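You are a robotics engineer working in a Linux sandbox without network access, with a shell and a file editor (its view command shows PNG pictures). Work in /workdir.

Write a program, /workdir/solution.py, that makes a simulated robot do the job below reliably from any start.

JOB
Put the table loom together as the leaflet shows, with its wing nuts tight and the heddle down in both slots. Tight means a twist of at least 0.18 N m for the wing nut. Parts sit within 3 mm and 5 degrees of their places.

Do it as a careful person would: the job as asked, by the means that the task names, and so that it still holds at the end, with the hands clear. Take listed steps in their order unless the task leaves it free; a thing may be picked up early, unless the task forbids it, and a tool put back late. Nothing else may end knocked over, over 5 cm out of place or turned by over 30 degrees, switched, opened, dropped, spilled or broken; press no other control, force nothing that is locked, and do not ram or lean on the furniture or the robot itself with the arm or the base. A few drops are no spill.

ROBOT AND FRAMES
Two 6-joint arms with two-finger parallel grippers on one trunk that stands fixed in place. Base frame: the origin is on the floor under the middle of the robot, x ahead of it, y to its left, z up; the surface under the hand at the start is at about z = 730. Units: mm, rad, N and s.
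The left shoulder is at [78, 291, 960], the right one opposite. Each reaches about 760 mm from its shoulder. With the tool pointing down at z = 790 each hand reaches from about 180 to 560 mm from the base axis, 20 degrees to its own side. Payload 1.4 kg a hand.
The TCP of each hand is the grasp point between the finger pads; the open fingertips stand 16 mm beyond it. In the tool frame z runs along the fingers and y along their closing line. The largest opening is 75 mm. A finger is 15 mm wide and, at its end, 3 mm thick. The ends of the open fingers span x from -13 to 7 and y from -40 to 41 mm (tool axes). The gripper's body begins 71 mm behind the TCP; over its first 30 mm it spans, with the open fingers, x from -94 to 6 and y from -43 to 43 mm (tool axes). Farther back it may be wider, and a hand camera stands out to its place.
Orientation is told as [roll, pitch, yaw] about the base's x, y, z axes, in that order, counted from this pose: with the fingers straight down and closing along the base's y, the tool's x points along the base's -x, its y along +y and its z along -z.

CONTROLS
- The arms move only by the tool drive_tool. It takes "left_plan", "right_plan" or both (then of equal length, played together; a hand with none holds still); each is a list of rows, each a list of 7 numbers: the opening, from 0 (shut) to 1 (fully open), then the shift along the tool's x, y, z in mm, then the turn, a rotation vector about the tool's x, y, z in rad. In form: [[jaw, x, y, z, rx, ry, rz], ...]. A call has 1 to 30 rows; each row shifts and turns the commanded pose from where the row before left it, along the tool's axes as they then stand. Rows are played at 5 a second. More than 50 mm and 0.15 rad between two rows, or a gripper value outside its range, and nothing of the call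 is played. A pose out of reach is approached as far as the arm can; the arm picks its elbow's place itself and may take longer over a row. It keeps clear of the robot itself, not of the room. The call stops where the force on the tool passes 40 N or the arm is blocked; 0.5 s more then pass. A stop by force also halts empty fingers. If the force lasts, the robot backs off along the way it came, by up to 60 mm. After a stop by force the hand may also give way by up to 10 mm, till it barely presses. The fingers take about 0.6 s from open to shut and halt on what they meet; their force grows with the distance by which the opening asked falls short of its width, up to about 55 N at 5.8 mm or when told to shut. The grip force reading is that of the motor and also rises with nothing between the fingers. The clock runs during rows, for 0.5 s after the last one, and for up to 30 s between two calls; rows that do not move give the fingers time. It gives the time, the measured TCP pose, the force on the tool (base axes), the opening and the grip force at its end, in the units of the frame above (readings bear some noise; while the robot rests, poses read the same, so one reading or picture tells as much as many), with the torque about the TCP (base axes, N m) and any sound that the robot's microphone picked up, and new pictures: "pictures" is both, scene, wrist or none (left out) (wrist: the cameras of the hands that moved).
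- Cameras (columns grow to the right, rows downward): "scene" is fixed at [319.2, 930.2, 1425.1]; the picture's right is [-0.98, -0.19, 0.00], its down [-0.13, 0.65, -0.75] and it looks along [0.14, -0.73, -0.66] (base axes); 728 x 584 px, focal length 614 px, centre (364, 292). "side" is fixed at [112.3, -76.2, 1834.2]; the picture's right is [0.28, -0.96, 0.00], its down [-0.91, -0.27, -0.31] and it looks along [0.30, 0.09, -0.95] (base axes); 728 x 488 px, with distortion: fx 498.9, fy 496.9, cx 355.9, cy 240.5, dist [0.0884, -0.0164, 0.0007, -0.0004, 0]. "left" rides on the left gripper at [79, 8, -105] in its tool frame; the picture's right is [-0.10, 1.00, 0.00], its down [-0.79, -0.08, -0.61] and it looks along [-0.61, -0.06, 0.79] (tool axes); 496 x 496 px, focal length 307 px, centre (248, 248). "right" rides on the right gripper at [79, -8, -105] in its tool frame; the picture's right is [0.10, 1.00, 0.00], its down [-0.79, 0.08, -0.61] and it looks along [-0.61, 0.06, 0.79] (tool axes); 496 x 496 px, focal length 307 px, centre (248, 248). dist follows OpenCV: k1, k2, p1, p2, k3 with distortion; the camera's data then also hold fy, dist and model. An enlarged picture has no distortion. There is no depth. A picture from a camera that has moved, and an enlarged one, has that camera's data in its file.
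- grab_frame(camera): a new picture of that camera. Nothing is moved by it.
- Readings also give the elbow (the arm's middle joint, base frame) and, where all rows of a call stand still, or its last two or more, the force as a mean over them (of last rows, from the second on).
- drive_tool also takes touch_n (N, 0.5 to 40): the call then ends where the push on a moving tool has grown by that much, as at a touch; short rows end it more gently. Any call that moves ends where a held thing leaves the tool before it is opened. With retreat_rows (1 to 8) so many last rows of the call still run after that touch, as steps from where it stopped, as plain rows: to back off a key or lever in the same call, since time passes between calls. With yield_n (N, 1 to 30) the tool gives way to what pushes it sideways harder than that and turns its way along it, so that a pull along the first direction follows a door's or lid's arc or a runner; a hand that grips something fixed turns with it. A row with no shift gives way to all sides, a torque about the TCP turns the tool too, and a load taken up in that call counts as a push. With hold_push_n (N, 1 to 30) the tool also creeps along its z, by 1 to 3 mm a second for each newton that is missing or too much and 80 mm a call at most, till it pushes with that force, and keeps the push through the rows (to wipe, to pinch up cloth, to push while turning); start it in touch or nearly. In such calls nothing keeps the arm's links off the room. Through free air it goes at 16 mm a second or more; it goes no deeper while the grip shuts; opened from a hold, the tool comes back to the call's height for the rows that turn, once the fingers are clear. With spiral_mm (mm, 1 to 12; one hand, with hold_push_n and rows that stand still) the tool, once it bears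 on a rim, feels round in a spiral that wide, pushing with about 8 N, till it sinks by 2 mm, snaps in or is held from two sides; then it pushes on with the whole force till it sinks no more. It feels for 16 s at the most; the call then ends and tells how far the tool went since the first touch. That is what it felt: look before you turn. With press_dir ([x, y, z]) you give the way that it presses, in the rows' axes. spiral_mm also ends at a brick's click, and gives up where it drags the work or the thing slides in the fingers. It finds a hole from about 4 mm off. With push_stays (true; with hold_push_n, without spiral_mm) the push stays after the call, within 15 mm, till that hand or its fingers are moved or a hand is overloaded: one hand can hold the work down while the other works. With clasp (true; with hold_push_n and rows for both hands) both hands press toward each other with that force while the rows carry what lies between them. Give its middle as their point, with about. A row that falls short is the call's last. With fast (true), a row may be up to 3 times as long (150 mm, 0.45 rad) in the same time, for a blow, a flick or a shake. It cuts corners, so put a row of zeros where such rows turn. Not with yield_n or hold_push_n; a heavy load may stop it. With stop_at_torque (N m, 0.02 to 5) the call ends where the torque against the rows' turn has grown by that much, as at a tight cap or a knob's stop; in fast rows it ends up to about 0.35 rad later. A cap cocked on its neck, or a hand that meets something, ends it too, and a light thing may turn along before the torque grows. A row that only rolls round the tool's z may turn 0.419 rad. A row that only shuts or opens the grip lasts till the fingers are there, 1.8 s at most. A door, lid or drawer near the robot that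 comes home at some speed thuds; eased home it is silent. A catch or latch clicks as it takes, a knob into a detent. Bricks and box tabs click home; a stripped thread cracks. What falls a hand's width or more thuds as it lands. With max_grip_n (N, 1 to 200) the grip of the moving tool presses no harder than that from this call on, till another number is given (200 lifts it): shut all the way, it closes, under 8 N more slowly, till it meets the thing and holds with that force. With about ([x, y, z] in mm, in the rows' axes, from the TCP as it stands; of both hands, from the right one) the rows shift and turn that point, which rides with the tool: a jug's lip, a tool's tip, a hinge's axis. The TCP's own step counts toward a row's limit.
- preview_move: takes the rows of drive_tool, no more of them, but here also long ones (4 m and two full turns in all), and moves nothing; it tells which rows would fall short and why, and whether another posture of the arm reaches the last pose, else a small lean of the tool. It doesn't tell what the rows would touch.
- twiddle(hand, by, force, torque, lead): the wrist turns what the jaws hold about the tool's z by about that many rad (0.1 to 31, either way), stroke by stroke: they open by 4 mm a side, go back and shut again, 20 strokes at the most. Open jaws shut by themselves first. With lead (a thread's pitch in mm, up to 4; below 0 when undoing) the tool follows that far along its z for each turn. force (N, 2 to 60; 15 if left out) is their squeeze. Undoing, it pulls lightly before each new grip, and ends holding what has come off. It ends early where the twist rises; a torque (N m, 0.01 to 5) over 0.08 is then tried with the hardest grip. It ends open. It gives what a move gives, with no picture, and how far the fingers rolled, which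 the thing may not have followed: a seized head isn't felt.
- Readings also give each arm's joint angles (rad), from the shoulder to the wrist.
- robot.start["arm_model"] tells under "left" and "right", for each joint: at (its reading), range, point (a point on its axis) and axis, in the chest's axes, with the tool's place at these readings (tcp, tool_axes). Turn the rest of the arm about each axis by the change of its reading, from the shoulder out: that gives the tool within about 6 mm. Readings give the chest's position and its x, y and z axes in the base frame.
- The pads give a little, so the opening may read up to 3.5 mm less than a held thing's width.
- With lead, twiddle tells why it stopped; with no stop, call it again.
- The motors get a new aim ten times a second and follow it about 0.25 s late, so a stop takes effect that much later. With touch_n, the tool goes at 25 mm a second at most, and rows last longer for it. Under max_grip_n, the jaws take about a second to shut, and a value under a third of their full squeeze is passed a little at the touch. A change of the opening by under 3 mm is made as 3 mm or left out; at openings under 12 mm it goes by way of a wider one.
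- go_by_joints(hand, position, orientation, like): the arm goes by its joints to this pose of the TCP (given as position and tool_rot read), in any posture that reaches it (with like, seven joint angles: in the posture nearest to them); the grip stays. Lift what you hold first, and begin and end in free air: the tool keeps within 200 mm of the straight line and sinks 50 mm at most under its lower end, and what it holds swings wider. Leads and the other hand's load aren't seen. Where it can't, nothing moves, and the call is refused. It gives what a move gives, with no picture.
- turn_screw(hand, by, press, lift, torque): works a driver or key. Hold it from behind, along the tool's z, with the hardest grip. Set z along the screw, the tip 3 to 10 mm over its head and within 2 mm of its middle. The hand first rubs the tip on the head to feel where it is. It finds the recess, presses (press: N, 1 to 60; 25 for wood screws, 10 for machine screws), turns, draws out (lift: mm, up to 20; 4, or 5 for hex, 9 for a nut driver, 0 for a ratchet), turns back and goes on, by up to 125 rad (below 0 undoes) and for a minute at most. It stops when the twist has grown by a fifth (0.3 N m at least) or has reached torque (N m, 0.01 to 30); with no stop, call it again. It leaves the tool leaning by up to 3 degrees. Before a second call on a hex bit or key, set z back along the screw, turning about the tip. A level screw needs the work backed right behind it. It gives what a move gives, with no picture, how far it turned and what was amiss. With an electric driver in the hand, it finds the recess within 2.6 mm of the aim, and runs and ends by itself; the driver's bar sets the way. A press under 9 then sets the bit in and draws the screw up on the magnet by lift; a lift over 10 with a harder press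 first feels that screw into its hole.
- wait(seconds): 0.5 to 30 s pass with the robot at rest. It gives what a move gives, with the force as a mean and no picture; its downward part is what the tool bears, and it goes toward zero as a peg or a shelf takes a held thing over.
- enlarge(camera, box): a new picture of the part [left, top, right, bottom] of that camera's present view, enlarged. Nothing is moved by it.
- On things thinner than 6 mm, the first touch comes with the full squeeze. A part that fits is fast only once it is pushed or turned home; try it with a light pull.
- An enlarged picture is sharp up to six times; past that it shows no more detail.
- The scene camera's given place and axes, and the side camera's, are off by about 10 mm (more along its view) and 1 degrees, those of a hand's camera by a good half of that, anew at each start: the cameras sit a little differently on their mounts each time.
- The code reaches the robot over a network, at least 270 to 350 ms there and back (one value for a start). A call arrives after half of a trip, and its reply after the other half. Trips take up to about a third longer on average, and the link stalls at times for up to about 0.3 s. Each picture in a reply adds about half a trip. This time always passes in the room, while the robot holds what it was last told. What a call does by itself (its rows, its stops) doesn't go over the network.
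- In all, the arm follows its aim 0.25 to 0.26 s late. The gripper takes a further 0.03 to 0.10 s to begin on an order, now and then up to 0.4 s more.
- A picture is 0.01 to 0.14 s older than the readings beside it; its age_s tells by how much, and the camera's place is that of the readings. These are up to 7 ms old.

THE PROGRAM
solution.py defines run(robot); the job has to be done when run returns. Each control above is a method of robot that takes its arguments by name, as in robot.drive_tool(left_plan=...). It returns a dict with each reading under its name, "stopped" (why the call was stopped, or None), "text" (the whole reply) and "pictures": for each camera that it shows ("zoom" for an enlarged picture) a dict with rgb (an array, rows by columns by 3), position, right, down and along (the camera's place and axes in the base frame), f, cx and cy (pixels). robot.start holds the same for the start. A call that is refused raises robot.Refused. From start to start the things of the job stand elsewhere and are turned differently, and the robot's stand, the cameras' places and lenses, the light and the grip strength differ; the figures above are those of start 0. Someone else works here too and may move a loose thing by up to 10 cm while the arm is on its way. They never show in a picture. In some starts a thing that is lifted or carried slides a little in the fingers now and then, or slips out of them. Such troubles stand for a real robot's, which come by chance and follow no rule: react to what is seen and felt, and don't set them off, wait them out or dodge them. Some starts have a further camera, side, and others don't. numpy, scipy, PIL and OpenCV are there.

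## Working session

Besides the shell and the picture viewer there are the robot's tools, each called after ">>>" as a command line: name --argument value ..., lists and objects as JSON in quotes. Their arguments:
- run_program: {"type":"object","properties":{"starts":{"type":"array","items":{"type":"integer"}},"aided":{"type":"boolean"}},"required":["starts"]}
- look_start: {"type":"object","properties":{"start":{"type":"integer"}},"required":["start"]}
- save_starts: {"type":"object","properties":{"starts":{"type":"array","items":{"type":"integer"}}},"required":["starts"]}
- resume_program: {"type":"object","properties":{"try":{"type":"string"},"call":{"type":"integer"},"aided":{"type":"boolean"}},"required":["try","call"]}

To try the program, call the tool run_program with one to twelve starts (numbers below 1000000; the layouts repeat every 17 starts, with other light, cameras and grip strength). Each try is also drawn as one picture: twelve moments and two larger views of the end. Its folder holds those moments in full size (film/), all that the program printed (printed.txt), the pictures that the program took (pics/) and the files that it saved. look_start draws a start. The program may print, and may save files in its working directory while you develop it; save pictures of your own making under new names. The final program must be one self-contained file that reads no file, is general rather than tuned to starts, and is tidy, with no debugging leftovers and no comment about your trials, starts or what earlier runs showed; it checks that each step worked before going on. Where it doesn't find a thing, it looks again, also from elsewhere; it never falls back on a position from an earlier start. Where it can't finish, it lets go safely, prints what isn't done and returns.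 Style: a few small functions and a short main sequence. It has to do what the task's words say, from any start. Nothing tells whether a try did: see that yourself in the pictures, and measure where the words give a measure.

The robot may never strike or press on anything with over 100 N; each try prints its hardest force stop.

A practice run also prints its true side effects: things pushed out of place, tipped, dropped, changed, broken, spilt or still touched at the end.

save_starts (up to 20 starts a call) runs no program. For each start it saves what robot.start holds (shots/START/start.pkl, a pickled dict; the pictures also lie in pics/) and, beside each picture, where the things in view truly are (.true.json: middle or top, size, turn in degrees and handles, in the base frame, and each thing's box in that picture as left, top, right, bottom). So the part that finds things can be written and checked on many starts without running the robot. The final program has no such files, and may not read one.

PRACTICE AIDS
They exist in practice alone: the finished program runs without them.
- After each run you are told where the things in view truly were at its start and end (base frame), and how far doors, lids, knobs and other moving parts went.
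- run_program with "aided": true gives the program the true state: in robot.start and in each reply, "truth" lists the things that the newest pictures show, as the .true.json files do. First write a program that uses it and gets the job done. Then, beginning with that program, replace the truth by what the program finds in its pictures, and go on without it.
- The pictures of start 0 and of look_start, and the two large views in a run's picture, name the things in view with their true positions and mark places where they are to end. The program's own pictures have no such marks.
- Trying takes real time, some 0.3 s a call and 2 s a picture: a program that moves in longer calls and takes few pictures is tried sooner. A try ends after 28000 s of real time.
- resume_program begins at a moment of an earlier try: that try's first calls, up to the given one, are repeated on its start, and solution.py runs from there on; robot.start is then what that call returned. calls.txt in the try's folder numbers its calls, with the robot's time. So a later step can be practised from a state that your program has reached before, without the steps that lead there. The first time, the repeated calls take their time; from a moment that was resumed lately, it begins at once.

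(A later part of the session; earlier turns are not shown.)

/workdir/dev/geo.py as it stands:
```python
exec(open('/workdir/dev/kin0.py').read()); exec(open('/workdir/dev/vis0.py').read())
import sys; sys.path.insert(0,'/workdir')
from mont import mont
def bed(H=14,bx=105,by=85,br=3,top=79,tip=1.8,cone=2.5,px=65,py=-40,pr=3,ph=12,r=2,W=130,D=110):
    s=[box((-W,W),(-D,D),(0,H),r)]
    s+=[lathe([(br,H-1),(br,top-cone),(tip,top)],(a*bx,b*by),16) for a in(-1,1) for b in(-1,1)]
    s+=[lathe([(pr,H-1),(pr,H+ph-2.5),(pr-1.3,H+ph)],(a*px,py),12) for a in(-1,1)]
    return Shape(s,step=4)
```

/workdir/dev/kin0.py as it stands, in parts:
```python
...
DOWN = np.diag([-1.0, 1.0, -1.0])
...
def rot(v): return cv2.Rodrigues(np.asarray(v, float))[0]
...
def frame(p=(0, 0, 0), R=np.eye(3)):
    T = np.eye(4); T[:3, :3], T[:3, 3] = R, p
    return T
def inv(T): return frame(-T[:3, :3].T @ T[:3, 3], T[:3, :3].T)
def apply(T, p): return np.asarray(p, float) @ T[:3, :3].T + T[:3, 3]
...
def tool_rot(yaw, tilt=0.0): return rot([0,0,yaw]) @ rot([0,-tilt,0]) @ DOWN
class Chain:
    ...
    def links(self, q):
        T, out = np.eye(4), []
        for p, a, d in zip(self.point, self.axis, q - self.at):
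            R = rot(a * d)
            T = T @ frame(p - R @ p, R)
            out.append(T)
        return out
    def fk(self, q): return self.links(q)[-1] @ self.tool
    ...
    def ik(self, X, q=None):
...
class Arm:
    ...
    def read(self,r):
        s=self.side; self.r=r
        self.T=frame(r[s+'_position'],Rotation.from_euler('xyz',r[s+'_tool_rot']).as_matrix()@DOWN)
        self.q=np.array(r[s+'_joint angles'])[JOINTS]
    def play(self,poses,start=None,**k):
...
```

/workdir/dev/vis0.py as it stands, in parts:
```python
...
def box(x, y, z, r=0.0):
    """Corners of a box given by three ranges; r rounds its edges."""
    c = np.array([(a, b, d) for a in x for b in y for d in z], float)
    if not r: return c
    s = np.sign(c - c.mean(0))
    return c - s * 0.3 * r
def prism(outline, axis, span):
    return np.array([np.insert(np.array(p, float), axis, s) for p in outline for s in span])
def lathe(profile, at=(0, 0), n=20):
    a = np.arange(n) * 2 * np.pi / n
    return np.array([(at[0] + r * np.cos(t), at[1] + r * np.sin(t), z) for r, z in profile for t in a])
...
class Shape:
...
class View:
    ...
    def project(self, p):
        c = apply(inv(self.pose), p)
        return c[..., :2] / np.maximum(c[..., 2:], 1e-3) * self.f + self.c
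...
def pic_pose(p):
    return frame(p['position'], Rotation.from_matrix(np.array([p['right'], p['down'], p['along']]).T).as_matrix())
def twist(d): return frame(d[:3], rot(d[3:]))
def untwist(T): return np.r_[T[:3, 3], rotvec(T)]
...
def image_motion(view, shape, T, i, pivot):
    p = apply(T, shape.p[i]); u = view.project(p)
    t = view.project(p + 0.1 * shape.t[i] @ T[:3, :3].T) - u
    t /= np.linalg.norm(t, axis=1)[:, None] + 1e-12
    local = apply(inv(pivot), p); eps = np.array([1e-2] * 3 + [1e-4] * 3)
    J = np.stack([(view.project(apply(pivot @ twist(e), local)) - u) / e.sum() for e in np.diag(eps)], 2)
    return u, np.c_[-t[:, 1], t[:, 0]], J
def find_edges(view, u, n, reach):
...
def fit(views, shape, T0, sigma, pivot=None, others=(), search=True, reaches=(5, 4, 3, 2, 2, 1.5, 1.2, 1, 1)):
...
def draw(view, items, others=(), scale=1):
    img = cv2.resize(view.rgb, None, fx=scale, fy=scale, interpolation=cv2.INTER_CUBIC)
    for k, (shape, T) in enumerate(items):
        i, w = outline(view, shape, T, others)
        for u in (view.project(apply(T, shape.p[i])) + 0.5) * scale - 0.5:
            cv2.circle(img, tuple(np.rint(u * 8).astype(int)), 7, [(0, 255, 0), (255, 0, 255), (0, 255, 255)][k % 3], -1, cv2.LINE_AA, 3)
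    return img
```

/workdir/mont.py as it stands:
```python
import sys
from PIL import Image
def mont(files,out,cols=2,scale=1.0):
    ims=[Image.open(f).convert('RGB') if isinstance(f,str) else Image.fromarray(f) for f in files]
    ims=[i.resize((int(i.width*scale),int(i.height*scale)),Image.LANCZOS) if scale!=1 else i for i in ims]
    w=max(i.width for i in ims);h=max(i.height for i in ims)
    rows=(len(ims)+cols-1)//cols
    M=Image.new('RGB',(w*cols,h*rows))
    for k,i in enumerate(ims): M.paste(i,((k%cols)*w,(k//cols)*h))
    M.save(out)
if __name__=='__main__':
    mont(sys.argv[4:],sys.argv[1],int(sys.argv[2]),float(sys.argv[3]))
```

View /workdir/tmp/a.png

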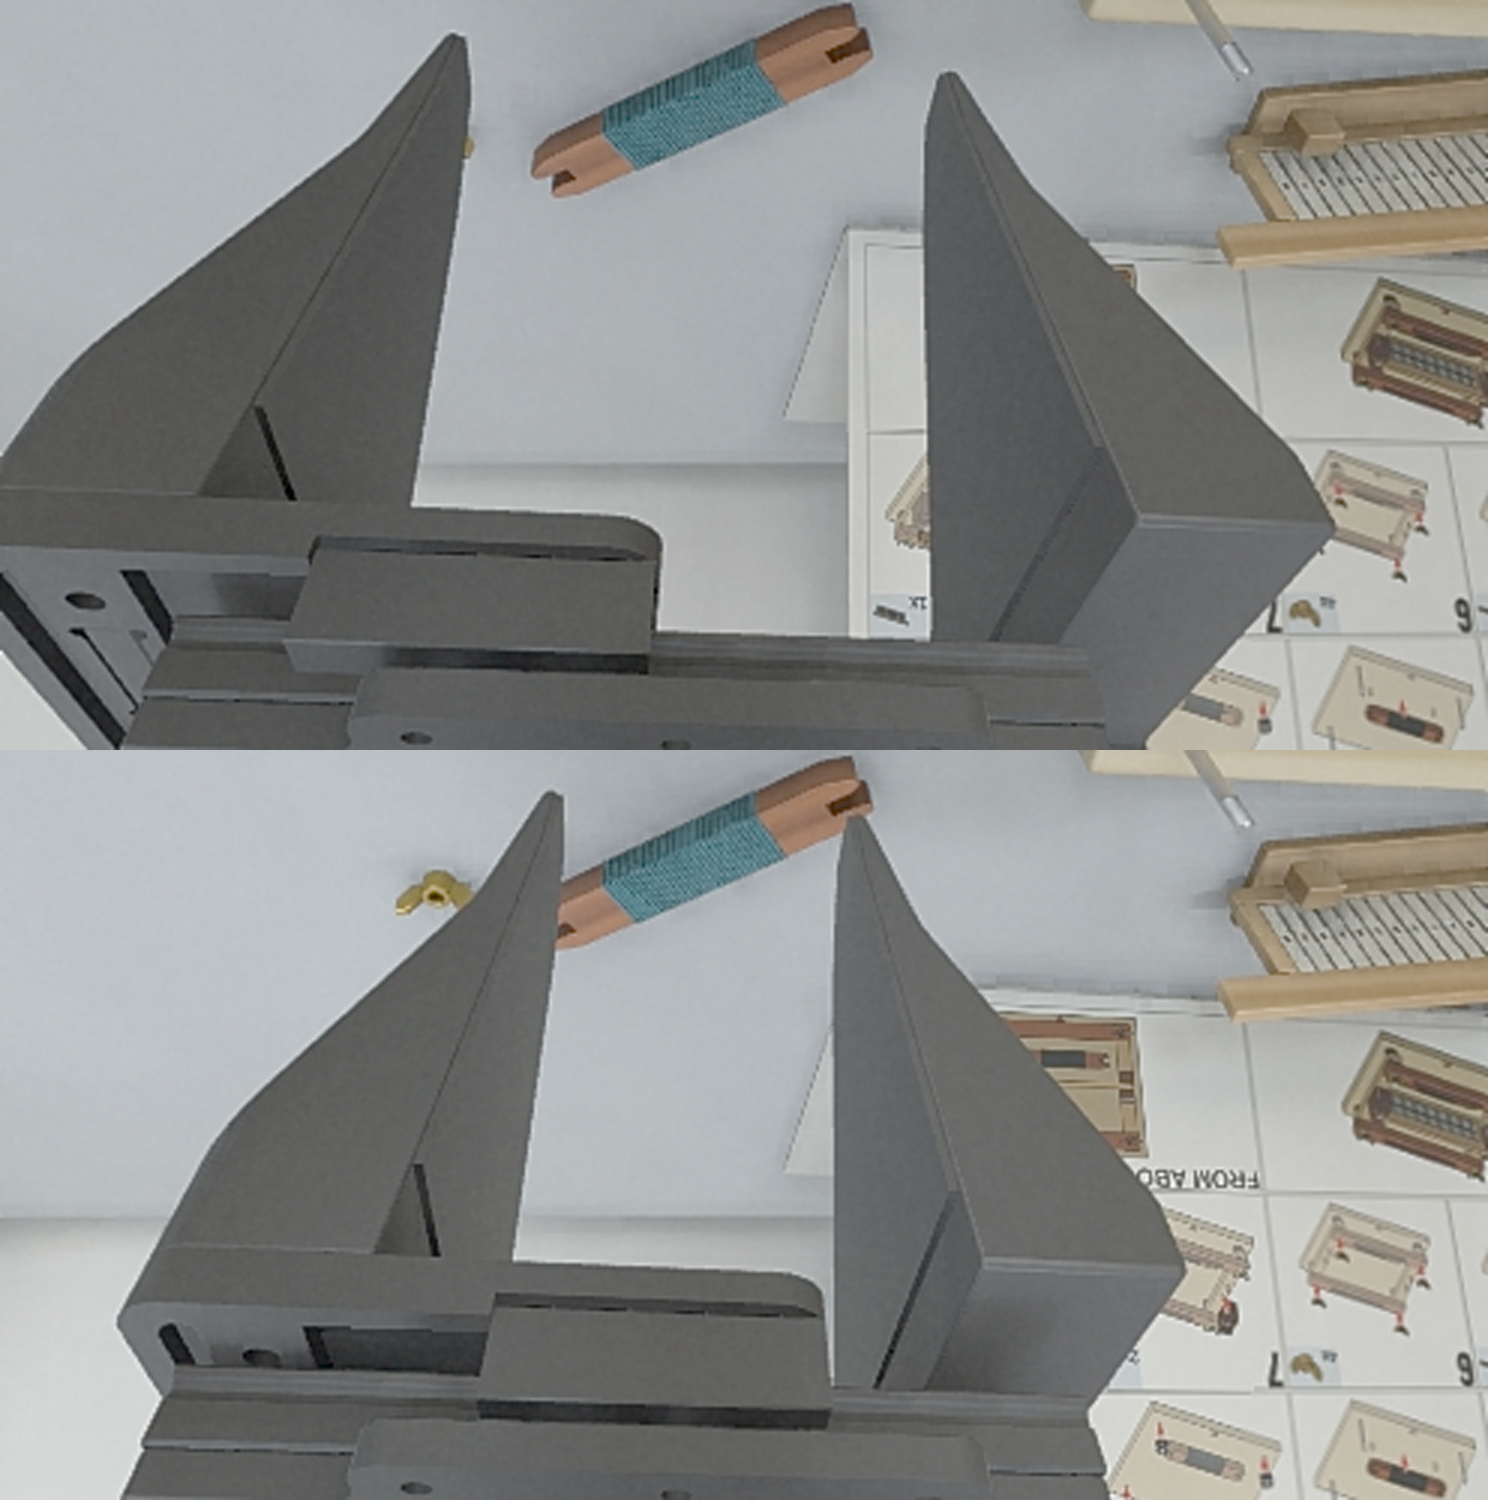

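View /workdir/tmp/b.png

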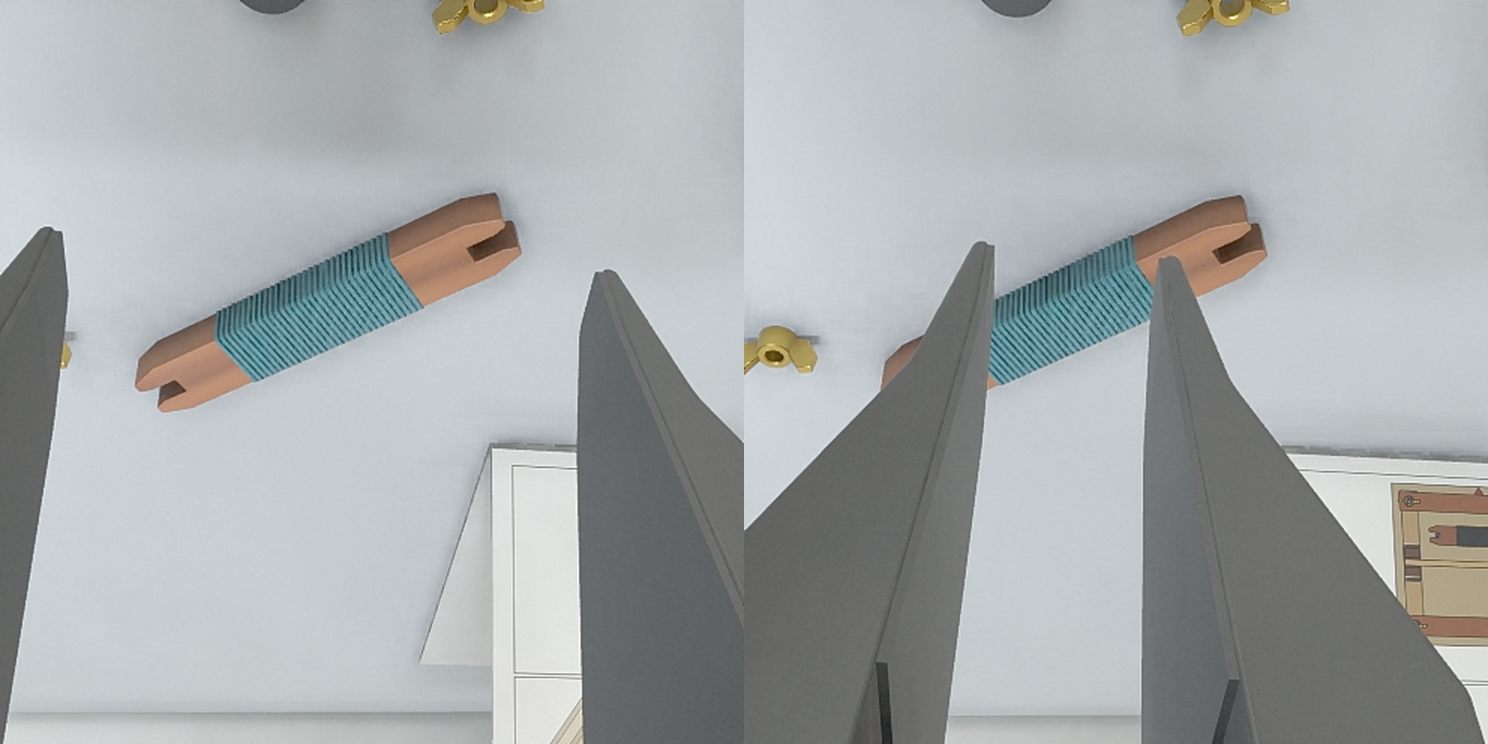

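```bash
cd /workdir/dev; cat > g3.py <<'EOF'
exec(open('/workdir/dev/geo.py').read())
from scipy.optimize import least_squares
L=pickle.load(open('/workdir/runs/006_start15/log.pkl','rb'))['log']
M=inv(L[16]['T'])@pic_pose(L[16]['pic'])
obs={ # side,gap,u,v
'tip_in':[(-1,75,463,36),(1,75,943,72),(-1,44.8,560,43),(1,44.8,850,66)],
'tip_out':[(-1,75,446,36),(1,75,958,76),(-1,44.8,543,44),(1,44.8,864,68)],
'back_in':[(-1,75,470,100),(1,75,926,128)],
'kink':[(-1,75,355,150),(1,75,1035,190),(-1,44.8,462,158),(1,44.8,922,180)],
'kink2':[(-1,75,70,368),(1,75,1298,455),(-1,44.8,228,378),(1,44.8,1162,452)],
'notch_in':[(-1,75,255,405),(1,75,1093,447),(-1,44.8,413,412),(1,44.8,948,440)],
'base_out':[(1,75,1335,528),(1,44.8,1187,522)],
'base_i':[(1,75,1140,520),(1,44.8,985,510)],
'rack':[(-1,75,660,530),(-1,44.8,822,535)],
'back2_in':[(-1,75,412,505)],'back3_in':[(1,75,931,640)],'back4_in':[(1,75,926,300)],
}
def res(x):
    C=M@twist(x[:6]); r=list(x[:3]/3)+list(x[3:6]/0.006)
    for k,(n,o) in enumerate(obs.items()):
        p=x[6+3*k:9+3*k]
        if n.endswith('_in'): r.append(p[1]*10)
        for s,g,u,v in o:
            c=apply(inv(C),[p[0],s*(g/2+p[1]),p[2]])
            r+=list((c[:2]/c[2]*306.8+248-[(u+.5)/3,(v+.5)/3+200])/0.7)
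    return np.array(r)
s=least_squares(res,np.r_[np.zeros(6),np.tile([0,0,-10.],len(obs))])
print(s.x[:6],s.cost)
for k,n in enumerate(obs): print(n,s.x[6+3*k:9+3*k])
EOF
python3 g3.py
```

```text
[ 7.13  0.56  0.43  0.   -0.01  0.01] 296.97883072537485
tip_in [ 2.13  0.02 17.3 ]
tip_out [-0.2   3.43 20.44]
back_in [-10.     0.    18.12]
kink [-2.35  9.66 -5.62]
kink2 [  1.14  24.08 -48.11]
notch_in [  9.05   0.26 -55.32]
base_out [ -1.84  27.21 -55.35]
base_i [  0.18   6.21 -56.6 ]
rack [ -1.72 -35.53 -58.89]
back2_in [-44.12   0.   -33.22]
back3_in [-55.9   -0.   -43.18]
back4_in [-28.99  -0.    -2.21]
```

```bash
cd /workdir/dev; sed -i 's/s=least_squares(res,np.r_\[np.zeros(6),np.tile(\[0,0,-10.\],len(obs))\])/s=least_squares(res,np.r_[np.zeros(6),np.tile([0,0,-10.],len(obs))],loss="soft_l1"); print(s.fun.round(1))/' g3.py; python3 g3.py
cat >> geo.py <<'EOF'
import inspect
from scipy.spatial import cKDTree
def refine(build, obs, free, rounds=4, fixed={}, psig=1.5, search=False):
    """obs: list of dict(views,T,sigma,pivot,others,kw)"""
    P={k:v.default for k,v in inspect.signature(build).parameters.items()}; P.update(fixed)
    for rd in range(rounds):
        cache={}
        def shapes(kw):
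            key=str(kw)
            if key not in cache:
                S=build(**{**P,**kw}); Ds=[]
                for k in free:
                    S2=build(**{**P,**kw,k:P[k]+0.02})
                    d,j=cKDTree(np.c_[S2.p,np.abs(S2.t)*3]).query(np.c_[S.p,np.abs(S.t)*3])
                    D=S2.p[j]-S.p; D-=S.t*(D*S.t).sum(1)[:,None]; D[np.linalg.norm(D,axis=1)>0.1]=0
                    Ds.append(D/0.02)
                cache[key]=S,np.array(Ds)
            return cache[key]
        n=len(free); HH=np.eye(n)/psig**2; gg=np.zeros(n); qs=[]
        for o in obs:
            S,Ds=shapes(o.get('kw',{}))
            T0=o['T']; piv=o.get('pivot',T0)
            T,info=fit(o['views'],S,o.get('Tf',T0),o['sigma'],piv,o.get('others',()),search=search and rd==0,reaches=(5,4,3,2,2,1.5) if rd<rounds-2 else (2,1.5,1.2))
            o['Tf']=T; o['S']=S; o['q']=info['quality']; qs.append(info['quality'])
            if len(info['res'])!=len(o['views']): continue
            H=np.zeros((6+n,6+n)); g=np.zeros(6+n); sg=np.array(o['sigma'],float)
            H[:6,:6]=np.diag(sg**-2); g[:6]=-H[:6,:6]@untwist(inv(piv)@T@inv(T0)@piv)
            for v,(u,nn,off,w,i) in zip(o['views'],info['res']):
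                u,nn,J=image_motion(v,S,T,i,piv); J=np.einsum('ij,ijk->ik',nn,J)
                reach=3 if rd<rounds-2 else 1.5
                off,w=find_edges(v,u,nn,reach); w=w*S.w[i]/(1+(off/reach)**2)**2
                Jp=np.stack([((v.project(apply(T,S.p[i]+0.01*D[i]))-u)*nn).sum(1)/0.01 for D in Ds],1)
                A=np.c_[J,Jp]; H+=(A.T*w)@A; g+=(A.T*w)@off
            K=np.linalg.solve(H[:6,:6],H[:6,6:]).T
            HH+=H[6:,6:]-K@H[:6,6:]; gg+=g[6:]-K@g[:6]
        d=np.linalg.solve(HH,gg)
        for k,x in zip(free,d): P[k]=round(P[k]+x,2)
    print('q',np.round(np.mean(qs),3),', '.join(f'{k}={P[k]}' for k in free))
    return P
def fingers(gap=75,x0=2,xb=-2,zt=16,t0=2.8,xk=-10,zk=13,x1=0,z1=-6,t1=9,x2=2,z2=-48,t2=24,xi=4,x3=-60,z3=-47):
    out=[]
    for s in(-1,1):
        tip=[(x0,0,zt),(x0-1,t0,zt),(xb,0,zt),(xb,t0,zt),(xk,0,zk),(xk,t0,zk),(x1,t1,z1),(x0+(xi-x0)*(zt-z1)/(zt+56),0,z1)]
        xm=xk+(x3-xk)*(z1-zk)/(z3-zk)
        tip+=[(xm,0,z1),(xm+8,t1*0.8,z1)]
        body=tip[-4:]+[(x2,t2,z2),(xi,0,-56),(x2,t2+3,-56),(x3,0,z3),(x3,0,-56),(x3+8,t2*0.8,-56)]
        out+=[np.array([(x,s*(gap/2+t),z) for x,t,z in b]) for b in(tip,body)]
    return Shape(out,step=1.5,plain=[box((-94,3),(-75,75),(-80,-55))])
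EOF
cat > g4.py <<'EOF'
exec(open('/workdir/dev/geo.py').read())
import glob
obs=[]
for f in sorted(glob.glob('/workdir/shots/*/start.pkl'))[:14]:
    st=pickle.load(open(f,'rb'))
    for side in('left','right'):
        T=frame(st[side+'_position'],Rotation.from_euler('xyz',st[side+'_tool_rot']).as_matrix()@DOWN)
        p=st['pictures'][side]; v=View(p,inv(T)@pic_pose(p))
        obs.append(dict(views=[v],T=np.eye(4),sigma=[3,3,3,.007,.007,.007],pivot=v.pose))
P=refine(fingers,obs,['x0','zt','t0','xk','zk','x1','z1','t1','x2','z2','t2','xi','x3'],rounds=6,search=True)
E=np.array([untwist(inv(o['pivot'])@o['Tf']@o['pivot']) for o in obs])*[1,1,1,57,57,57]
print(E.mean(0),E.std(0)); print(np.c_[E,[o['q'] for o in obs]][:12])
mont([draw(o['views'][0],[(o['S'],o['Tf'])],scale=2)[380:800] for o in obs[:4]],'/workdir/tmp/a.png',2,0.8)
EOF
python3 g4.py
```

```text
[  1.8   0.1   0.1  -0.1   0.9   1.2   0.1  -0.1  -0.2   0.4   0.4   1.1   0.1  -0.2  -0.2   0.3   0.1   0.   -0.1   0.5  -0.1   1.    0.3   0.    0.4  -1.1   0.2   1.4  -0.6  -1.6  -1.2   1.7   2.2
  -1.7   3.    3.1 -14.3   1.5  -0.6  -8.5  -0.5   1.4 -12.3 -11.1   0.5  -0.1  -0.5   7.3   0.3  10.4   0.6  -1.6  -0.3  -0.    0.2   0.   -0.2   0.   -0.7  -0.    0.7   0.   -0.5  -0.    0.5  -0.
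   0.    0.   -0.    0.    0.    0.   -0.    0. ]
[ 5.46  0.21  0.16 -0.    0.01  0.01] 75.82211010025189
tip_in [ 2.41  0.01 17.35]
tip_out [ 0.44  3.29 19.93]
back_in [-9.72  0.   18.11]
kink [-2.33  9.81 -5.39]
kink2 [ 11.98  17.25 -54.99]
notch_in [  9.91   0.05 -55.66]
base_out [ -0.17  26.28 -56.5 ]
base_i [  1.34   5.6  -57.32]
rack [ -1.26 -35.15 -59.02]
back2_in [-45.4   -0.   -32.08]
back3_in [-54.11  -0.   -44.11]
back4_in [-26.88   0.    -4.  ]
q 0.703 x0=3.97, zt=18.73, t0=4.01, xk=-10.74, zk=14.51, x1=7.38, z1=-12.3, t1=5.92, x2=9.04, z2=-47.24, t2=18.7, xi=10.87, x3=-52.52
[-1.84  0.57 -1.55 -0.05 -0.13 -0.05] [2.73 3.41 5.48 0.36 0.48 0.34]
[[ -2.29   0.8    2.23  -0.34  -0.28   0.38   0.69]
 [ -2.87   1.06  -3.84  -0.12   0.35  -0.02   0.75]
 [  1.38  -4.14  -4.25   0.15  -0.39  -0.27   0.71]
 [ -3.81  -0.87   7.37  -0.16  -0.26  -0.01   0.68]
 [ -2.35   5.05   0.89  -0.36  -0.49  -0.24   0.71]
 [  1.45  -2.66   0.36  -0.13  -0.06   0.22   0.75]
 [ -3.77   1.25  11.64   0.14   0.08  -0.12   0.67]
 [  1.44   2.05  -5.81   0.18   0.26   0.31   0.66]
 [ -0.15   6.96   1.34   0.02  -0.25   0.3    0.72]
 [ -3.     3.92   0.91  -0.01  -0.06  -0.24   0.69]
 [ -3.38  -1.42  -5.33   0.5   -1.13   0.47   0.71]
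 [ -2.28  -4.06 -12.95   0.08   0.94  -0.69   0.76]]
```

View /workdir/tmp/a.png

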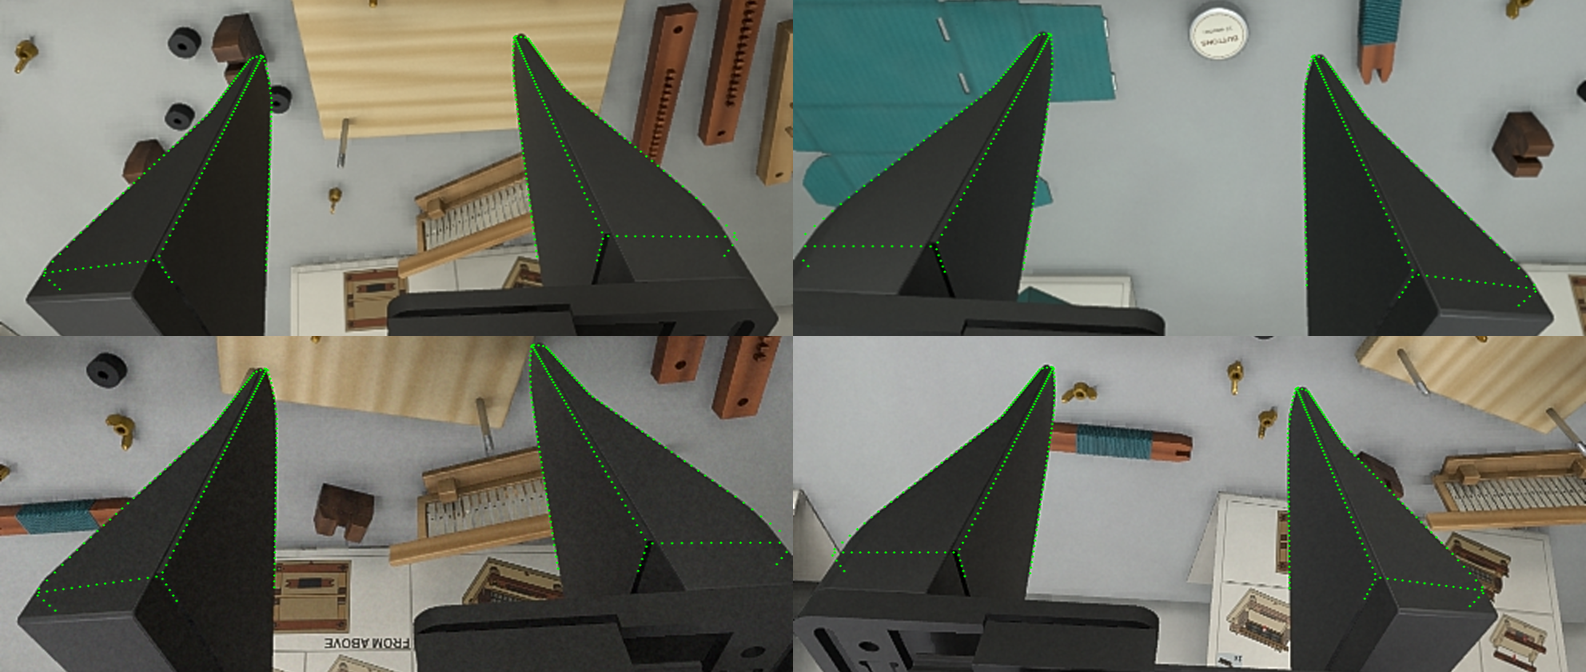

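```bash
cd /workdir/dev; cat >> geo.py <<'EOF'
def rail(L=100,W=12,H=20,hx=85,hr=3.6,dx=15,dr=3,top=32):
    return Shape([box((-L,L),(-W,W),(0,H))]+[lathe([(dr,H-1),(dr,top-2.5),(dr-1.2,top)],(a*dx,0),12) for a in(-1,1)],[(a*hx,0,H,hr) for a in(-1,1)])
def beam(L=120,W=13,H=16,hx=105,hr=3.6,tx=68,tw=3,top=23):
    return Shape([box((-L,L),(-W,W),(0,H))],[(a*hx,0,H,hr) for a in(-1,1)],plain=[box((-tx,tx),(-tw,tw),(H-1,top))])
def riser(R=12,H=14,hr=3.6):
    return Shape([lathe([(R,0),(R,H)],n=32)],[(0,0,H,hr)],step=2)
def block(L=25,W=11,H1=26,top=42,xo=19,s=4.5,xs=7,zs=39,sb=26):
    return Shape([box((-L,L),(-W,W),(0,sb))]+[prism([(a*s,sb-1),(a*L,sb-1),(a*L,H1),(a*xo,top),(a*xs,top),(a*s,zs)],1,(-W,W)) for a in(-1,1)],step=2)
def nut(R=7.5,R2=6,H=9,hr=3.2,w=1.6,a0=2,x1=12,z1=4,x2=16.5,z2=12,x3=15.5,z3=18,x4=11.5,z4=17,z5=9):
    return Shape([lathe([(R,0),(R2,H)],n=24)]+[prism([(a*5,a0),(a*x1,z1),(a*x2,z2),(a*x3,z3),(a*x4,z4),(a*5.5,z5)],1,(-w,w)) for a in(-1,1)],[(0,0,H,hr)],step=1.2)
def shuttle(L=78,W=13,H=16,x1=60,wo=8,wi=4,s=3.8,xs=61,yx=36,yw=14,top=17):
    return Shape([box((-xs,xs),(-W,W),(0,H)),box((-yx,yx),(-yw,yw),(0,top))]+[prism([(a*(x1-8),b*s),(a*(x1-8),b*W),(a*x1,b*W),(a*L,b*wo),(a*L,b*wi)],2,(0,H)) for a in(-1,1) for b in(-1,1)],step=2.5)
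def heddle(L=116,T=4,top=68,zb=54,px=92,pi=83,t=3,lo=10):
    return Shape([box((-L,L),(-T,T),(zb,top),1.5)]+[box(sorted((a*pi,a*px)),(-t,t),(0,zb+1)) for a in(-1,1)]+[box((-pi-1,pi+1),(-t,t),(0,lo))],plain=[box((-pi,pi),(-1,1),(0,zb))])
def stand(L=80,W=22,H=8,cx=60,cl=7,c0=4.5,c1=17,ct=26):
    return Shape([box((-L,L),(-W,W),(0,H),1.5)]+[box((a*cx-cl,a*cx+cl),sorted((b*c0,b*c1)),(H-1,ct),1.5) for a in(-1,1) for b in(-1,1)])
FING=fingers(0,x0=3.97, zt=18.73, t0=4.01, xk=-10.74, zk=14.51, x1=7.38, z1=-12.3, t1=5.92, x2=9.04, z2=-47.24, t2=18.7, xi=10.87, x3=-52.52)
EOF
cat > g5.py <<'EOF'
exec(open('/workdir/dev/geo.py').read())
import glob
obs=[];meta=[]
for f in sorted(glob.glob('/workdir/runs/005_*/log.pkl')):
    D=pickle.load(open(f,'rb')); b=D['bed']; T0=frame([*b['centre'][:2],730],rot([0,0,np.radians(b['yaw'])]))
    S=bed()
    for k,l in enumerate(D['log']):
        v=View(l['pic'],pic_pose(l['pic'])); oth=[(FING,l['T'],4)]
        best=None
        for tr in range(4):
            Ti=T0 if tr==0 else l['T']@twist(np.random.normal(size=6)*[6,6,6,.03,.03,.03])@inv(l['T'])@T0
            T,info=fit([v],S,Ti,[8,8,8,.04,.04,.04],pivot=l['T'],others=oth)
            if best is None or info['quality']>best[1]: best=T,info['quality']
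            if best[1]>0.55: break
        v.maps={}
        if best[1]>0.45: obs.append(dict(views=[v],T=best[0],sigma=[8,8,8,.04,.04,.04],pivot=l['T'],others=oth)); meta.append((f,k,T0))
    print(f,len(obs))
P=refine(bed,obs[::3],['H','bx','by','br','top','tip','px','py','pr','ph','r'],rounds=5)
S=bed(**P); out=[]
for o,m in zip(obs,meta):
    T,info=fit(o['views'],S,o['T'],o['sigma'],o['pivot'],o['others'],search=False)
    out.append((m[0],m[1],m[2]@inv(T)@o['views'][0].pose,o['views'][0].pose,info['quality']))
pickle.dump(out,open('/workdir/tmp/campose.pkl','wb'))
EOF
time python3 g5.py
cat > g6.py <<'EOF'
exec(open('/workdir/dev/geo.py').read())
D=pickle.load(open('/workdir/runs/006_start15/log.pkl','rb')); L=D['log']
ims=[]
def run(name,build,free,dyaw=0,z=730,skip=(),extra=None,draw_n=2):
    t=[t for t in D['things'] if t['name']==name][0]; T0=frame([*t['centre'][:2],z],rot([0,0,np.radians(t['yaw']+dyaw)]))
    obs=[];S=build()
    for k,l in enumerate(L):
        if l['tag']!=name or k in skip: continue
        v=View(l['pic'],pic_pose(l['pic'])); oth=[(FING,l['T'],4)]; best=None
        for tr in range(25):
            Ti=frame(np.random.normal(size=3)*[12,12,7])@T0
            T,info=fit([v],S,Ti,[5,5,6,.03,.03,.03],others=oth)
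            sc=info['quality']*min(1,info['count']/60)
            if best is None or sc>best[1]: best=T,sc
        v.maps={}
        obs.append(dict(views=[v],T=best[0],sigma=[8,8,8,.04,.04,.04],others=oth))
    print(name); P=refine(build,obs,free,rounds=8); print(np.round([o['q'] for o in obs],2))
    for o in obs[:draw_n]: ims.append(draw(o['views'][0],[(o['S'],o['Tf'])],o['others']))
    return obs
run('frame riser',riser,['H','hr'],skip=(31,33),draw_n=1)
run('heddle block',block,['H1','xo','s','xs','zs','sb'],90,skip=(63,))
run('wing nut',nut,['R2','H','hr','w','a0','x1','z1','z2','x3','x4','z4','z5'],skip=(85,),draw_n=4)
run('side rail',rail,['H','hx','hr','dx','dr','W'],90,draw_n=1)
run('warp beam',beam,['H','hx','hr','W'],draw_n=1)
run('wound shuttle',shuttle,['W','H','x1','wo','wi','s','xs','yx'],draw_n=1)
run('rigid heddle',heddle,['zb','px','pi','t','lo'],z=738)
mont(ims,'/workdir/tmp/a.png',4,0.9)
EOF
time python3 g6.py
```

```text
/workdir/runs/005_start10/log.pkl 44
/workdir/runs/005_start15/log.pkl 86
/workdir/runs/005_start7/log.pkl 130
q 0.725 H=17.88, bx=104.89, by=84.87, br=2.94, top=78.46, tip=1.87, px=65.97, py=-38.86, pr=2.88, ph=14.72, r=2.85
frame riser
q 0.864 H=13.2, hr=3.53
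[0.91 0.84 0.84]
heddle block
q 0.687 H1=27.75, xo=20.02, s=4.68, xs=7.06, zs=38.92, sb=27.82
[0.73 0.54 0.73 0.74]
wing nut
q 0.663 R2=6.57, H=9.55, hr=3.4, w=1.66, a0=0.92, x1=11.91, z1=3.22, z2=11.07, x3=15.36, x4=10.56, z4=17.97, z5=9.45
[0.68 0.68 0.63 0.66]
side rail
q 0.728 H=19.97, hx=85.26, hr=3.56, dx=16.11, dr=2.97, W=11.75
[0.76 0.82 0.76 0.68 0.61]
warp beam
q 0.862 H=15.73, hx=105.18, hr=3.6, W=12.89
[0.91 0.93 0.7  0.88 0.89]
wound shuttle
q 0.673 W=13.13, H=16.02, x1=66.12, wo=9.25, wi=5.02, s=2.85, xs=62.26, yx=37.26
[0.66 0.63 0.74]
rigid heddle
q 0.538 zb=54.77, px=88.67, pi=80.48, t=4.21, lo=9.52
[0.51 0.55 0.56]
real	1m51.773s
user	1m18.821s
sys	0m3.933s

real	0m55.969s
user	1m20.358s
sys	0m0.795s
```

View /workdir/tmp/a.png

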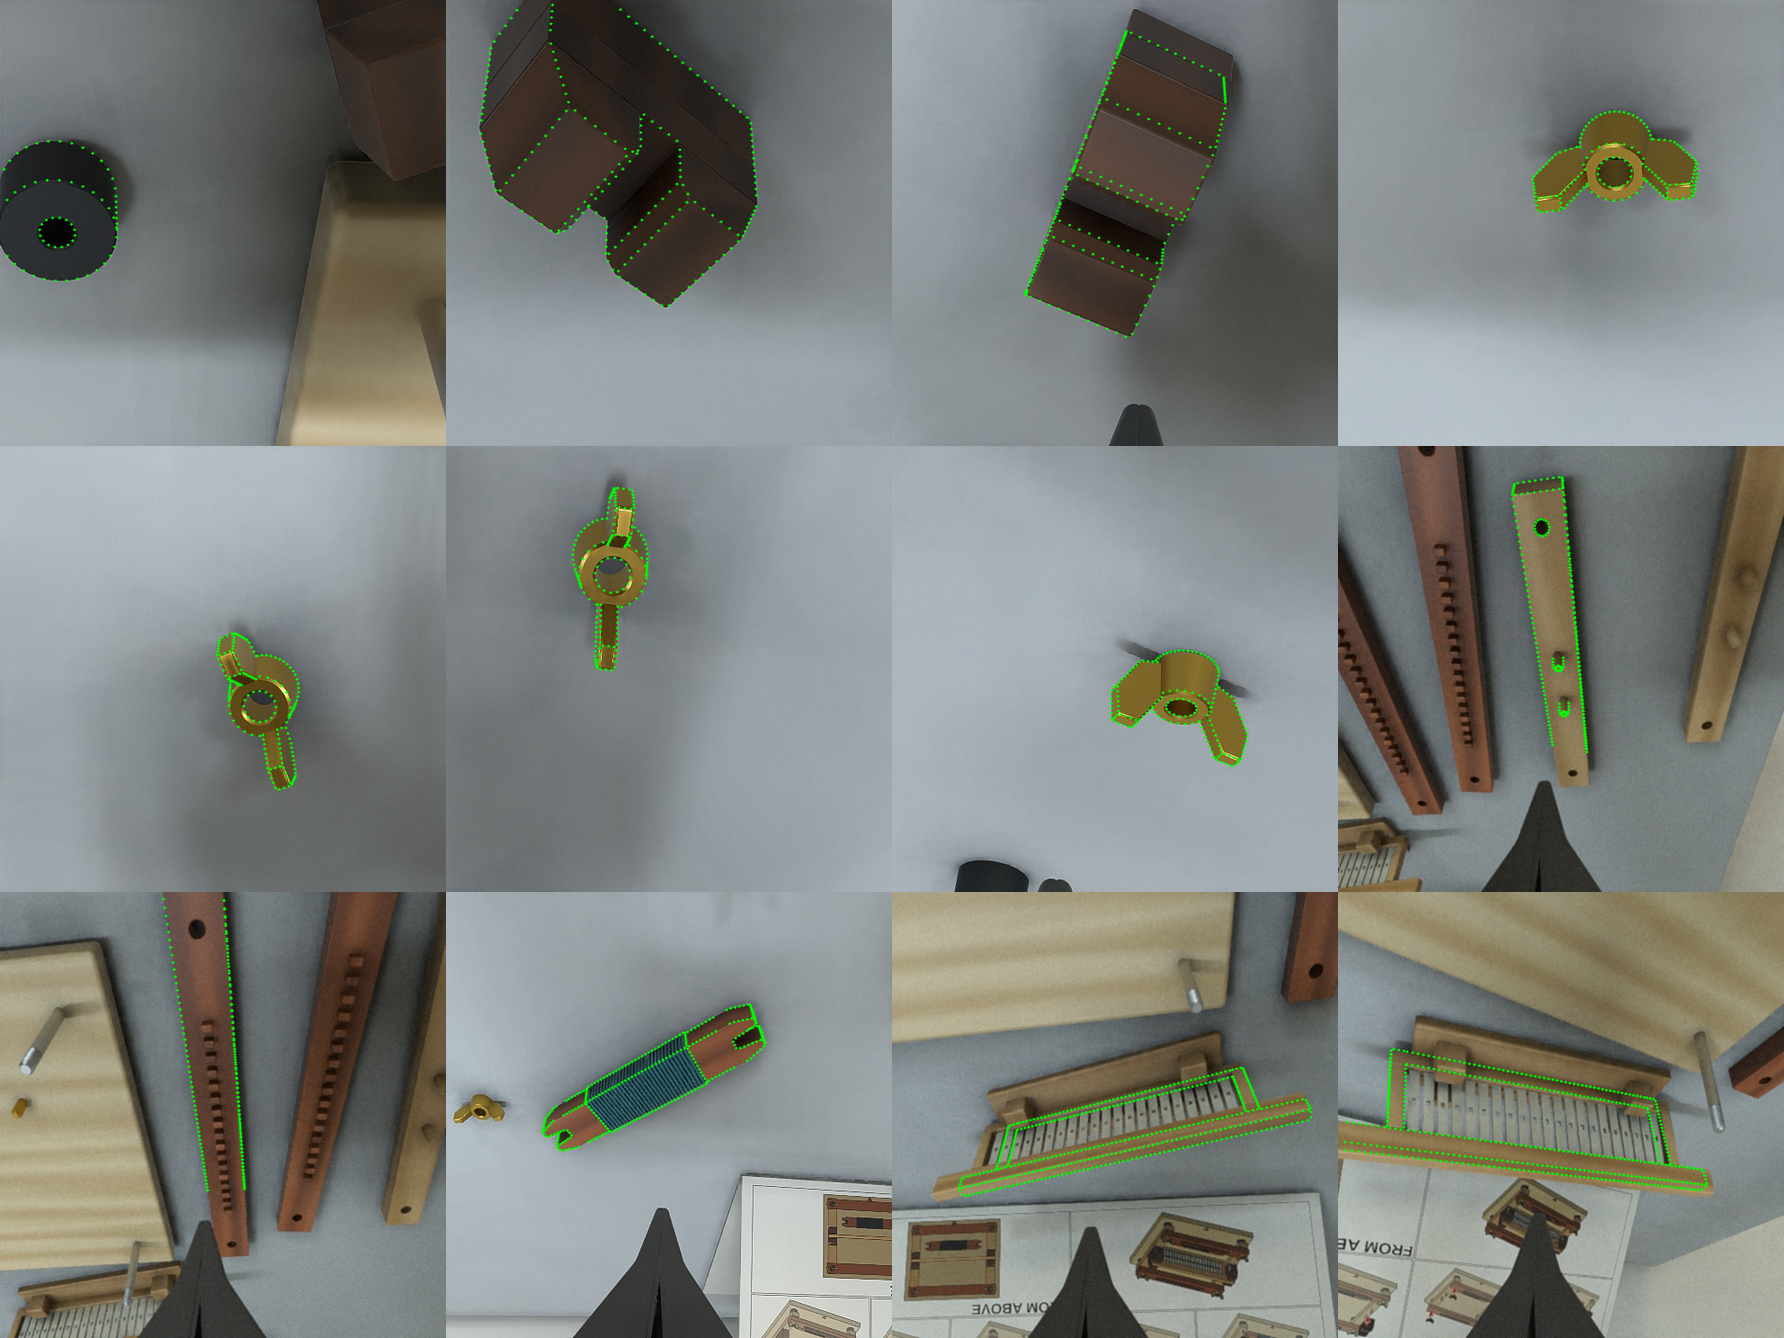

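```bash
cd /workdir/dev; cat > g7.py <<'EOF'
exec(open('/workdir/dev/geo.py').read())
from scipy.optimize import least_squares
C=pickle.load(open('/workdir/tmp/campose.pkl','rb'))
def torques(ch,q):
    L=ch.links(q); T=L[-1]@ch.tool
    pts=[apply(L[1],(ch.point[1]+ch.point[2])/2),apply(L[2],(ch.point[2]+ch.point[3])/2),apply(L[3],ch.point[4]),apply(T,[-44,0,-100])]
    m=[1.2,1.0,0.5,1.0]; first=[1,2,3,5]; out=np.zeros(6)
    for j in range(6):
        a=L[j][:3,:3]@ch.axis[j]; p=apply(L[j],ch.point[j])
        for c,mm,f in zip(pts,m,first):
            if j<=f: out[j]+=a@np.cross((c-p)/1000,[0,0,-9.8*mm])
    return out
for f in sorted(set(c[0] for c in C)):
    D=pickle.load(open(f,'rb'))
    for side in('left','right'):
        ch=Chain(D['start'],side)
        rows=[(D['log'][k],true,nom,D['log'][k-1]) for ff,k,true,nom,q in C if ff==f and D['log'][k]['side']==side and q>0.6]
        tq=np.array([torques(ch,l['q']) for l,_,_,_ in rows])
        dirn=np.array([np.sign(l['q']-p['q']) for l,_,_,p in rows])
        def res(x,mode):
            r=[]
            for (l,true,nom,_),t,dr in zip(rows,tq,dirn):
                dq=x[:6].copy()
                if 'c' in mode: dq+=x[18:24]*t
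                if 'b' in mode: dq+=x[24:30]*np.tanh(t/0.05)
                if 'h' in mode: dq+=x[30:36]*dr
                if 'g' in mode: dq+=x[36:42]*(l['q']-ch.at)
                T=ch.fk(l['q']+dq)@inv(ch.fk(l['q']))@l['T']
                M=inv(l['T'])@nom@twist(x[6:12])
                W=twist(x[12:18]) if 'w' in mode else frame([x[12],x[13],0])
                e=untwist(inv(W@T)@true@inv(M)); r.append(e*[1,1,1,200,200,200])
            pr=x/np.r_[[.05]*6,4,4,6,.008,.008,.008,[2,2,2,.005,.005,.01],[.02]*6,[.02]*6,[.01]*6,[.02]*6]
            return np.r_[np.ravel(r),pr*0.7]
        print(f[-16:-8],side,len(rows))
        for mode in('w','wc','wcb','wcbh','wcbhg'):
            s=least_squares(res,np.zeros(42),args=(mode,),loss='soft_l1',x_scale=np.r_[[.01]*6,1,1,1,.01,.01,.01,1,1,1,.01,.01,.01,[.01]*24]); e=s.fun[:-42].reshape(-1,6)/[1,1,1,3.5,3.5,3.5]
            print('  ',mode.ljust(6),np.sqrt((e**2).mean(0)))
            if mode=='wcbhg':
                x=s.x; print('     off',x[:6]*57,'mount',x[6:12]*[1,1,1,57,57,57],'W',x[12:18]*[1,1,1,57,57,57]); print('     c',x[18:24]*57,'b',x[24:30]*57,'h',x[30:36]*57,'g',x[36:]*57)
EOF
time python3 g7.py
```

```text
_start10 left 16
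   w      [1.03 0.56 0.5  0.14 0.25 0.16]
   wc     [0.92 0.58 0.39 0.16 0.15 0.16]
   wcb    [0.88 0.57 0.37 0.16 0.15 0.16]
   wcbh   [0.53 0.57 0.37 0.15 0.16 0.09]
   wcbhg  [0.38 0.48 0.4  0.14 0.16 0.09]
     off [ 1.1   0.25 -0.51 -2.82  1.11  1.88] mount [ 2.58 -6.91 -1.61  0.3   0.24  0.03] W [-1.2   0.86  0.4  -0.02 -0.52  0.63]
     c [-0.    0.01 -0.01  0.49  0.24  0.  ] b [ 0.    0.04 -0.08  0.09  0.1   0.  ] h [-0.12 -0.03 -0.   -0.02 -0.01 -0.01] g [-0.45 -0.09 -0.23 -0.28 -0.33 -0.04]
_start10 right 16
   w      [2.04 0.82 1.12 0.15 0.33 0.13]
   wc     [2.02 0.61 0.78 0.17 0.32 0.13]
   wcb    [2.05 0.65 0.79 0.16 0.3  0.13]
   wcbh   [1.64 0.55 0.86 0.12 0.3  0.1 ]
   wcbhg  [1.53 0.56 0.79 0.12 0.3  0.11]
     off [ 0.18 -0.42 -3.9   0.5   0.12  1.5 ] mount [-0.83  0.76 -0.01  0.22  0.23  0.25] W [ 0.91 -3.52 -0.83 -0.21 -0.15  0.19]
     c [-0.   -0.01  0.75 -0.3   0.47  0.  ] b [-0.   -0.07 -0.47  0.08  0.08  0.01] h [-0.13 -0.02  0.06  0.03 -0.04 -0.02] g [-0.29  0.5  -0.31 -0.64 -0.78 -0.  ]
_start15 left 19
   w      [0.96 0.68 0.57 0.19 0.24 0.18]
   wc     [0.91 0.59 0.53 0.18 0.16 0.17]
   wcb    [0.9  0.6  0.52 0.18 0.15 0.17]
   wcbh   [0.45 0.55 0.53 0.15 0.16 0.09]
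   wcbhg  [0.38 0.51 0.54 0.16 0.14 0.1 ]
     off [-1.37  0.98 -0.   -0.79 -0.56 -0.39] mount [ 3.96 -5.62 -0.21 -0.3   0.06 -0.06] W [ 2.72  3.27  0.    0.1  -0.43 -0.86]
     c [ 0.   -0.12  0.17  0.38  0.32  0.  ] b [ 0.    0.15 -0.    0.04 -0.07  0.01] h [-0.15  0.03  0.03  0.01 -0.04 -0.05] g [-0.18  0.54 -0.42 -0.56 -0.56 -0.02]
_start15 right 14
   w      [1.98 1.36 0.77 0.15 0.37 0.16]
   wc     [1.9  1.3  0.5  0.19 0.36 0.16]
   wcb    [1.91 1.38 0.49 0.17 0.34 0.16]
   wcbh   [1.68 1.14 0.49 0.14 0.33 0.12]
   wcbhg  [1.19 0.61 0.5  0.12 0.33 0.2 ]
     off [ 3.18  1.56 -0.71 -5.08 -0.68  1.14] mount [ 5.07 -0.49 -4.64  0.28  0.46  0.24] W [-2.58 -1.01 -0.69  0.12 -0.91 -3.13]
     c [ 0.    0.08 -0.46  0.54  0.24  0.  ] b [ 0.    0.24 -0.11  0.17  0.36  0.01] h [-0.08 -0.   -0.05 -0.04 -0.04 -0.14] g [-1.66 -0.43 -0.01 -0.21 -0.37 -0.14]
5_start7 left 19
   w      [1.   0.75 0.59 0.12 0.21 0.18]
   wc     [0.92 0.62 0.54 0.14 0.13 0.18]
   wcb    [0.86 0.6  0.53 0.15 0.14 0.18]
   wcbh   [0.57 0.42 0.51 0.14 0.13 0.08]
   wcbhg  [0.55 0.37 0.5  0.13 0.13 0.09]
     off [ 0.71  0.19 -0.36 -2.35  2.7   2.8 ] mount [-1.74 -1.18  3.7   0.34  0.29  0.2 ] W [ 0.69  1.26 -0.3   0.01 -0.53 -0.22]
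     c [-0.    0.01  0.13  0.46  0.14  0.  ] b [-0.    0.03 -0.06  0.05  0.06  0.07] h [-0.13 -0.01 -0.   -0.02  0.   -0.01] g [-0.19 -0.05 -0.26 -0.3  -0.16 -0.05]
5_start7 right 22
   w      [0.87 0.91 0.48 0.08 0.16 0.13]
   wc     [0.71 0.81 0.29 0.08 0.14 0.13]
   wcb    [0.72 0.79 0.28 0.08 0.14 0.12]
   wcbh   [0.47 0.3  0.27 0.05 0.13 0.06]
   wcbhg  [0.43 0.29 0.28 0.05 0.13 0.08]
     off [ 0.15 -0.51 -0.8  -1.49  1.34 -1.79] mount [-0.48 -0.07  3.15  0.61 -0.01 -0.04] W [ 0.07 -0.29 -1.89 -0.24 -0.32  0.01]
     c [-0.    0.01  0.3   0.16  0.25  0.  ] b [-0.   -0.08 -0.13  0.19  0.06  0.03] h [-0.14 -0.02 -0.02 -0.02 -0.05 -0.06] g [-0.22  0.28  0.01 -0.03 -0.41 -0.03]
real	1m23.455s
user	1m56.390s
sys	0m0.214s
```

```bash
cd /workdir/dev; cat > t3.py <<'EOF'
def run(robot):
    np.set_printoptions(precision=1,suppress=True,linewidth=200)
    arms=[Arm(robot,'left'),Arm(robot,'right')]; log=[]
    rng=np.random.default_rng(0)
    for a in arms:
        s=1 if a.side=='left' else -1
        ch=a.chain; aim=ch.at.copy()
        def go(qs,**k):
            nonlocal aim
            r=a.play([ch.fk(q) for q in qs],start=ch.fk(aim),**k); aim=qs[-1]; return r
        def line(q,n): return [aim+(q-aim)*(i+1)/n for i in range(n)]
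        for P in ([420,s*200,880],[300,s*150,880]):
            q0=ch.ik(frame(P,tool_rot(0.3*s)))
            go(line(q0,16)+[q0]*2)
            lag=[]
            for d in (1,-1,1,-1):
                go(line(q0-d*0.05,3)+[q0-d*0.05]); go(line(q0,3)+[q0]*2); lag.append(aim-a.q)
            lag=np.array(lag)*1000
            print(a.side,P,'dead',(lag[0]-lag[1]+lag[2]-lag[3])/4,'bias',lag.mean(0))
        dead=np.array([3,3,3,8,8,10])*1e-3
        for mode in('none','w1','w2','w3'):
            E=[]
            for t in range(5):
                q1=q0+rng.choice([-1,1],6)*0.04
                path=line(q1,3); go(path+[q1]); path=line(q0,3)
                if mode=='w1': path+=[q0+dead*(-1)**k*A for k,A in enumerate(np.linspace(3,0.5,10))]
                if mode=='w2': path+=[q0+dead*(-1)**k*A for k,A in enumerate(np.linspace(2,0.5,7)) for _ in (0,1)]
                if mode=='w3': path+=[q0+dead*(-1)**k*A for k,A in enumerate(np.linspace(5,0.5,14))]
                go(path+[q0]); E.append(np.r_[(aim-a.q)*1000,a.T[:3,3]-ch.fk(aim)[:3,3]])
            print(mode,'mean',np.mean(E,0),'sd',np.std(E,0))
        q0=ch.ik(frame([450,s*500,1000],tool_rot(0,0.5))) if s<0 else ch.ik(frame([330,330,1000],tool_rot(1.2,0.5)))
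        go(line(q0,20)+[q0]*2)
        for jaw in (0,0.3,0.6,1):
            a.jaw=jaw; r=go([q0]*5,pictures='wrist'); p=r['pictures'][a.side]
            z=robot.enlarge(camera=a.side,box=[138,170,358,390])['pictures']['zoom']
            log.append(dict(side=a.side,pics=[p,z],T=a.T,gap=r[a.side+'_finger_gap']))
    pickle.dump(log,open('log.pkl','wb'))
EOF
cat kin0.py t3.py > ../solution.py
```

```text
(no output)
```

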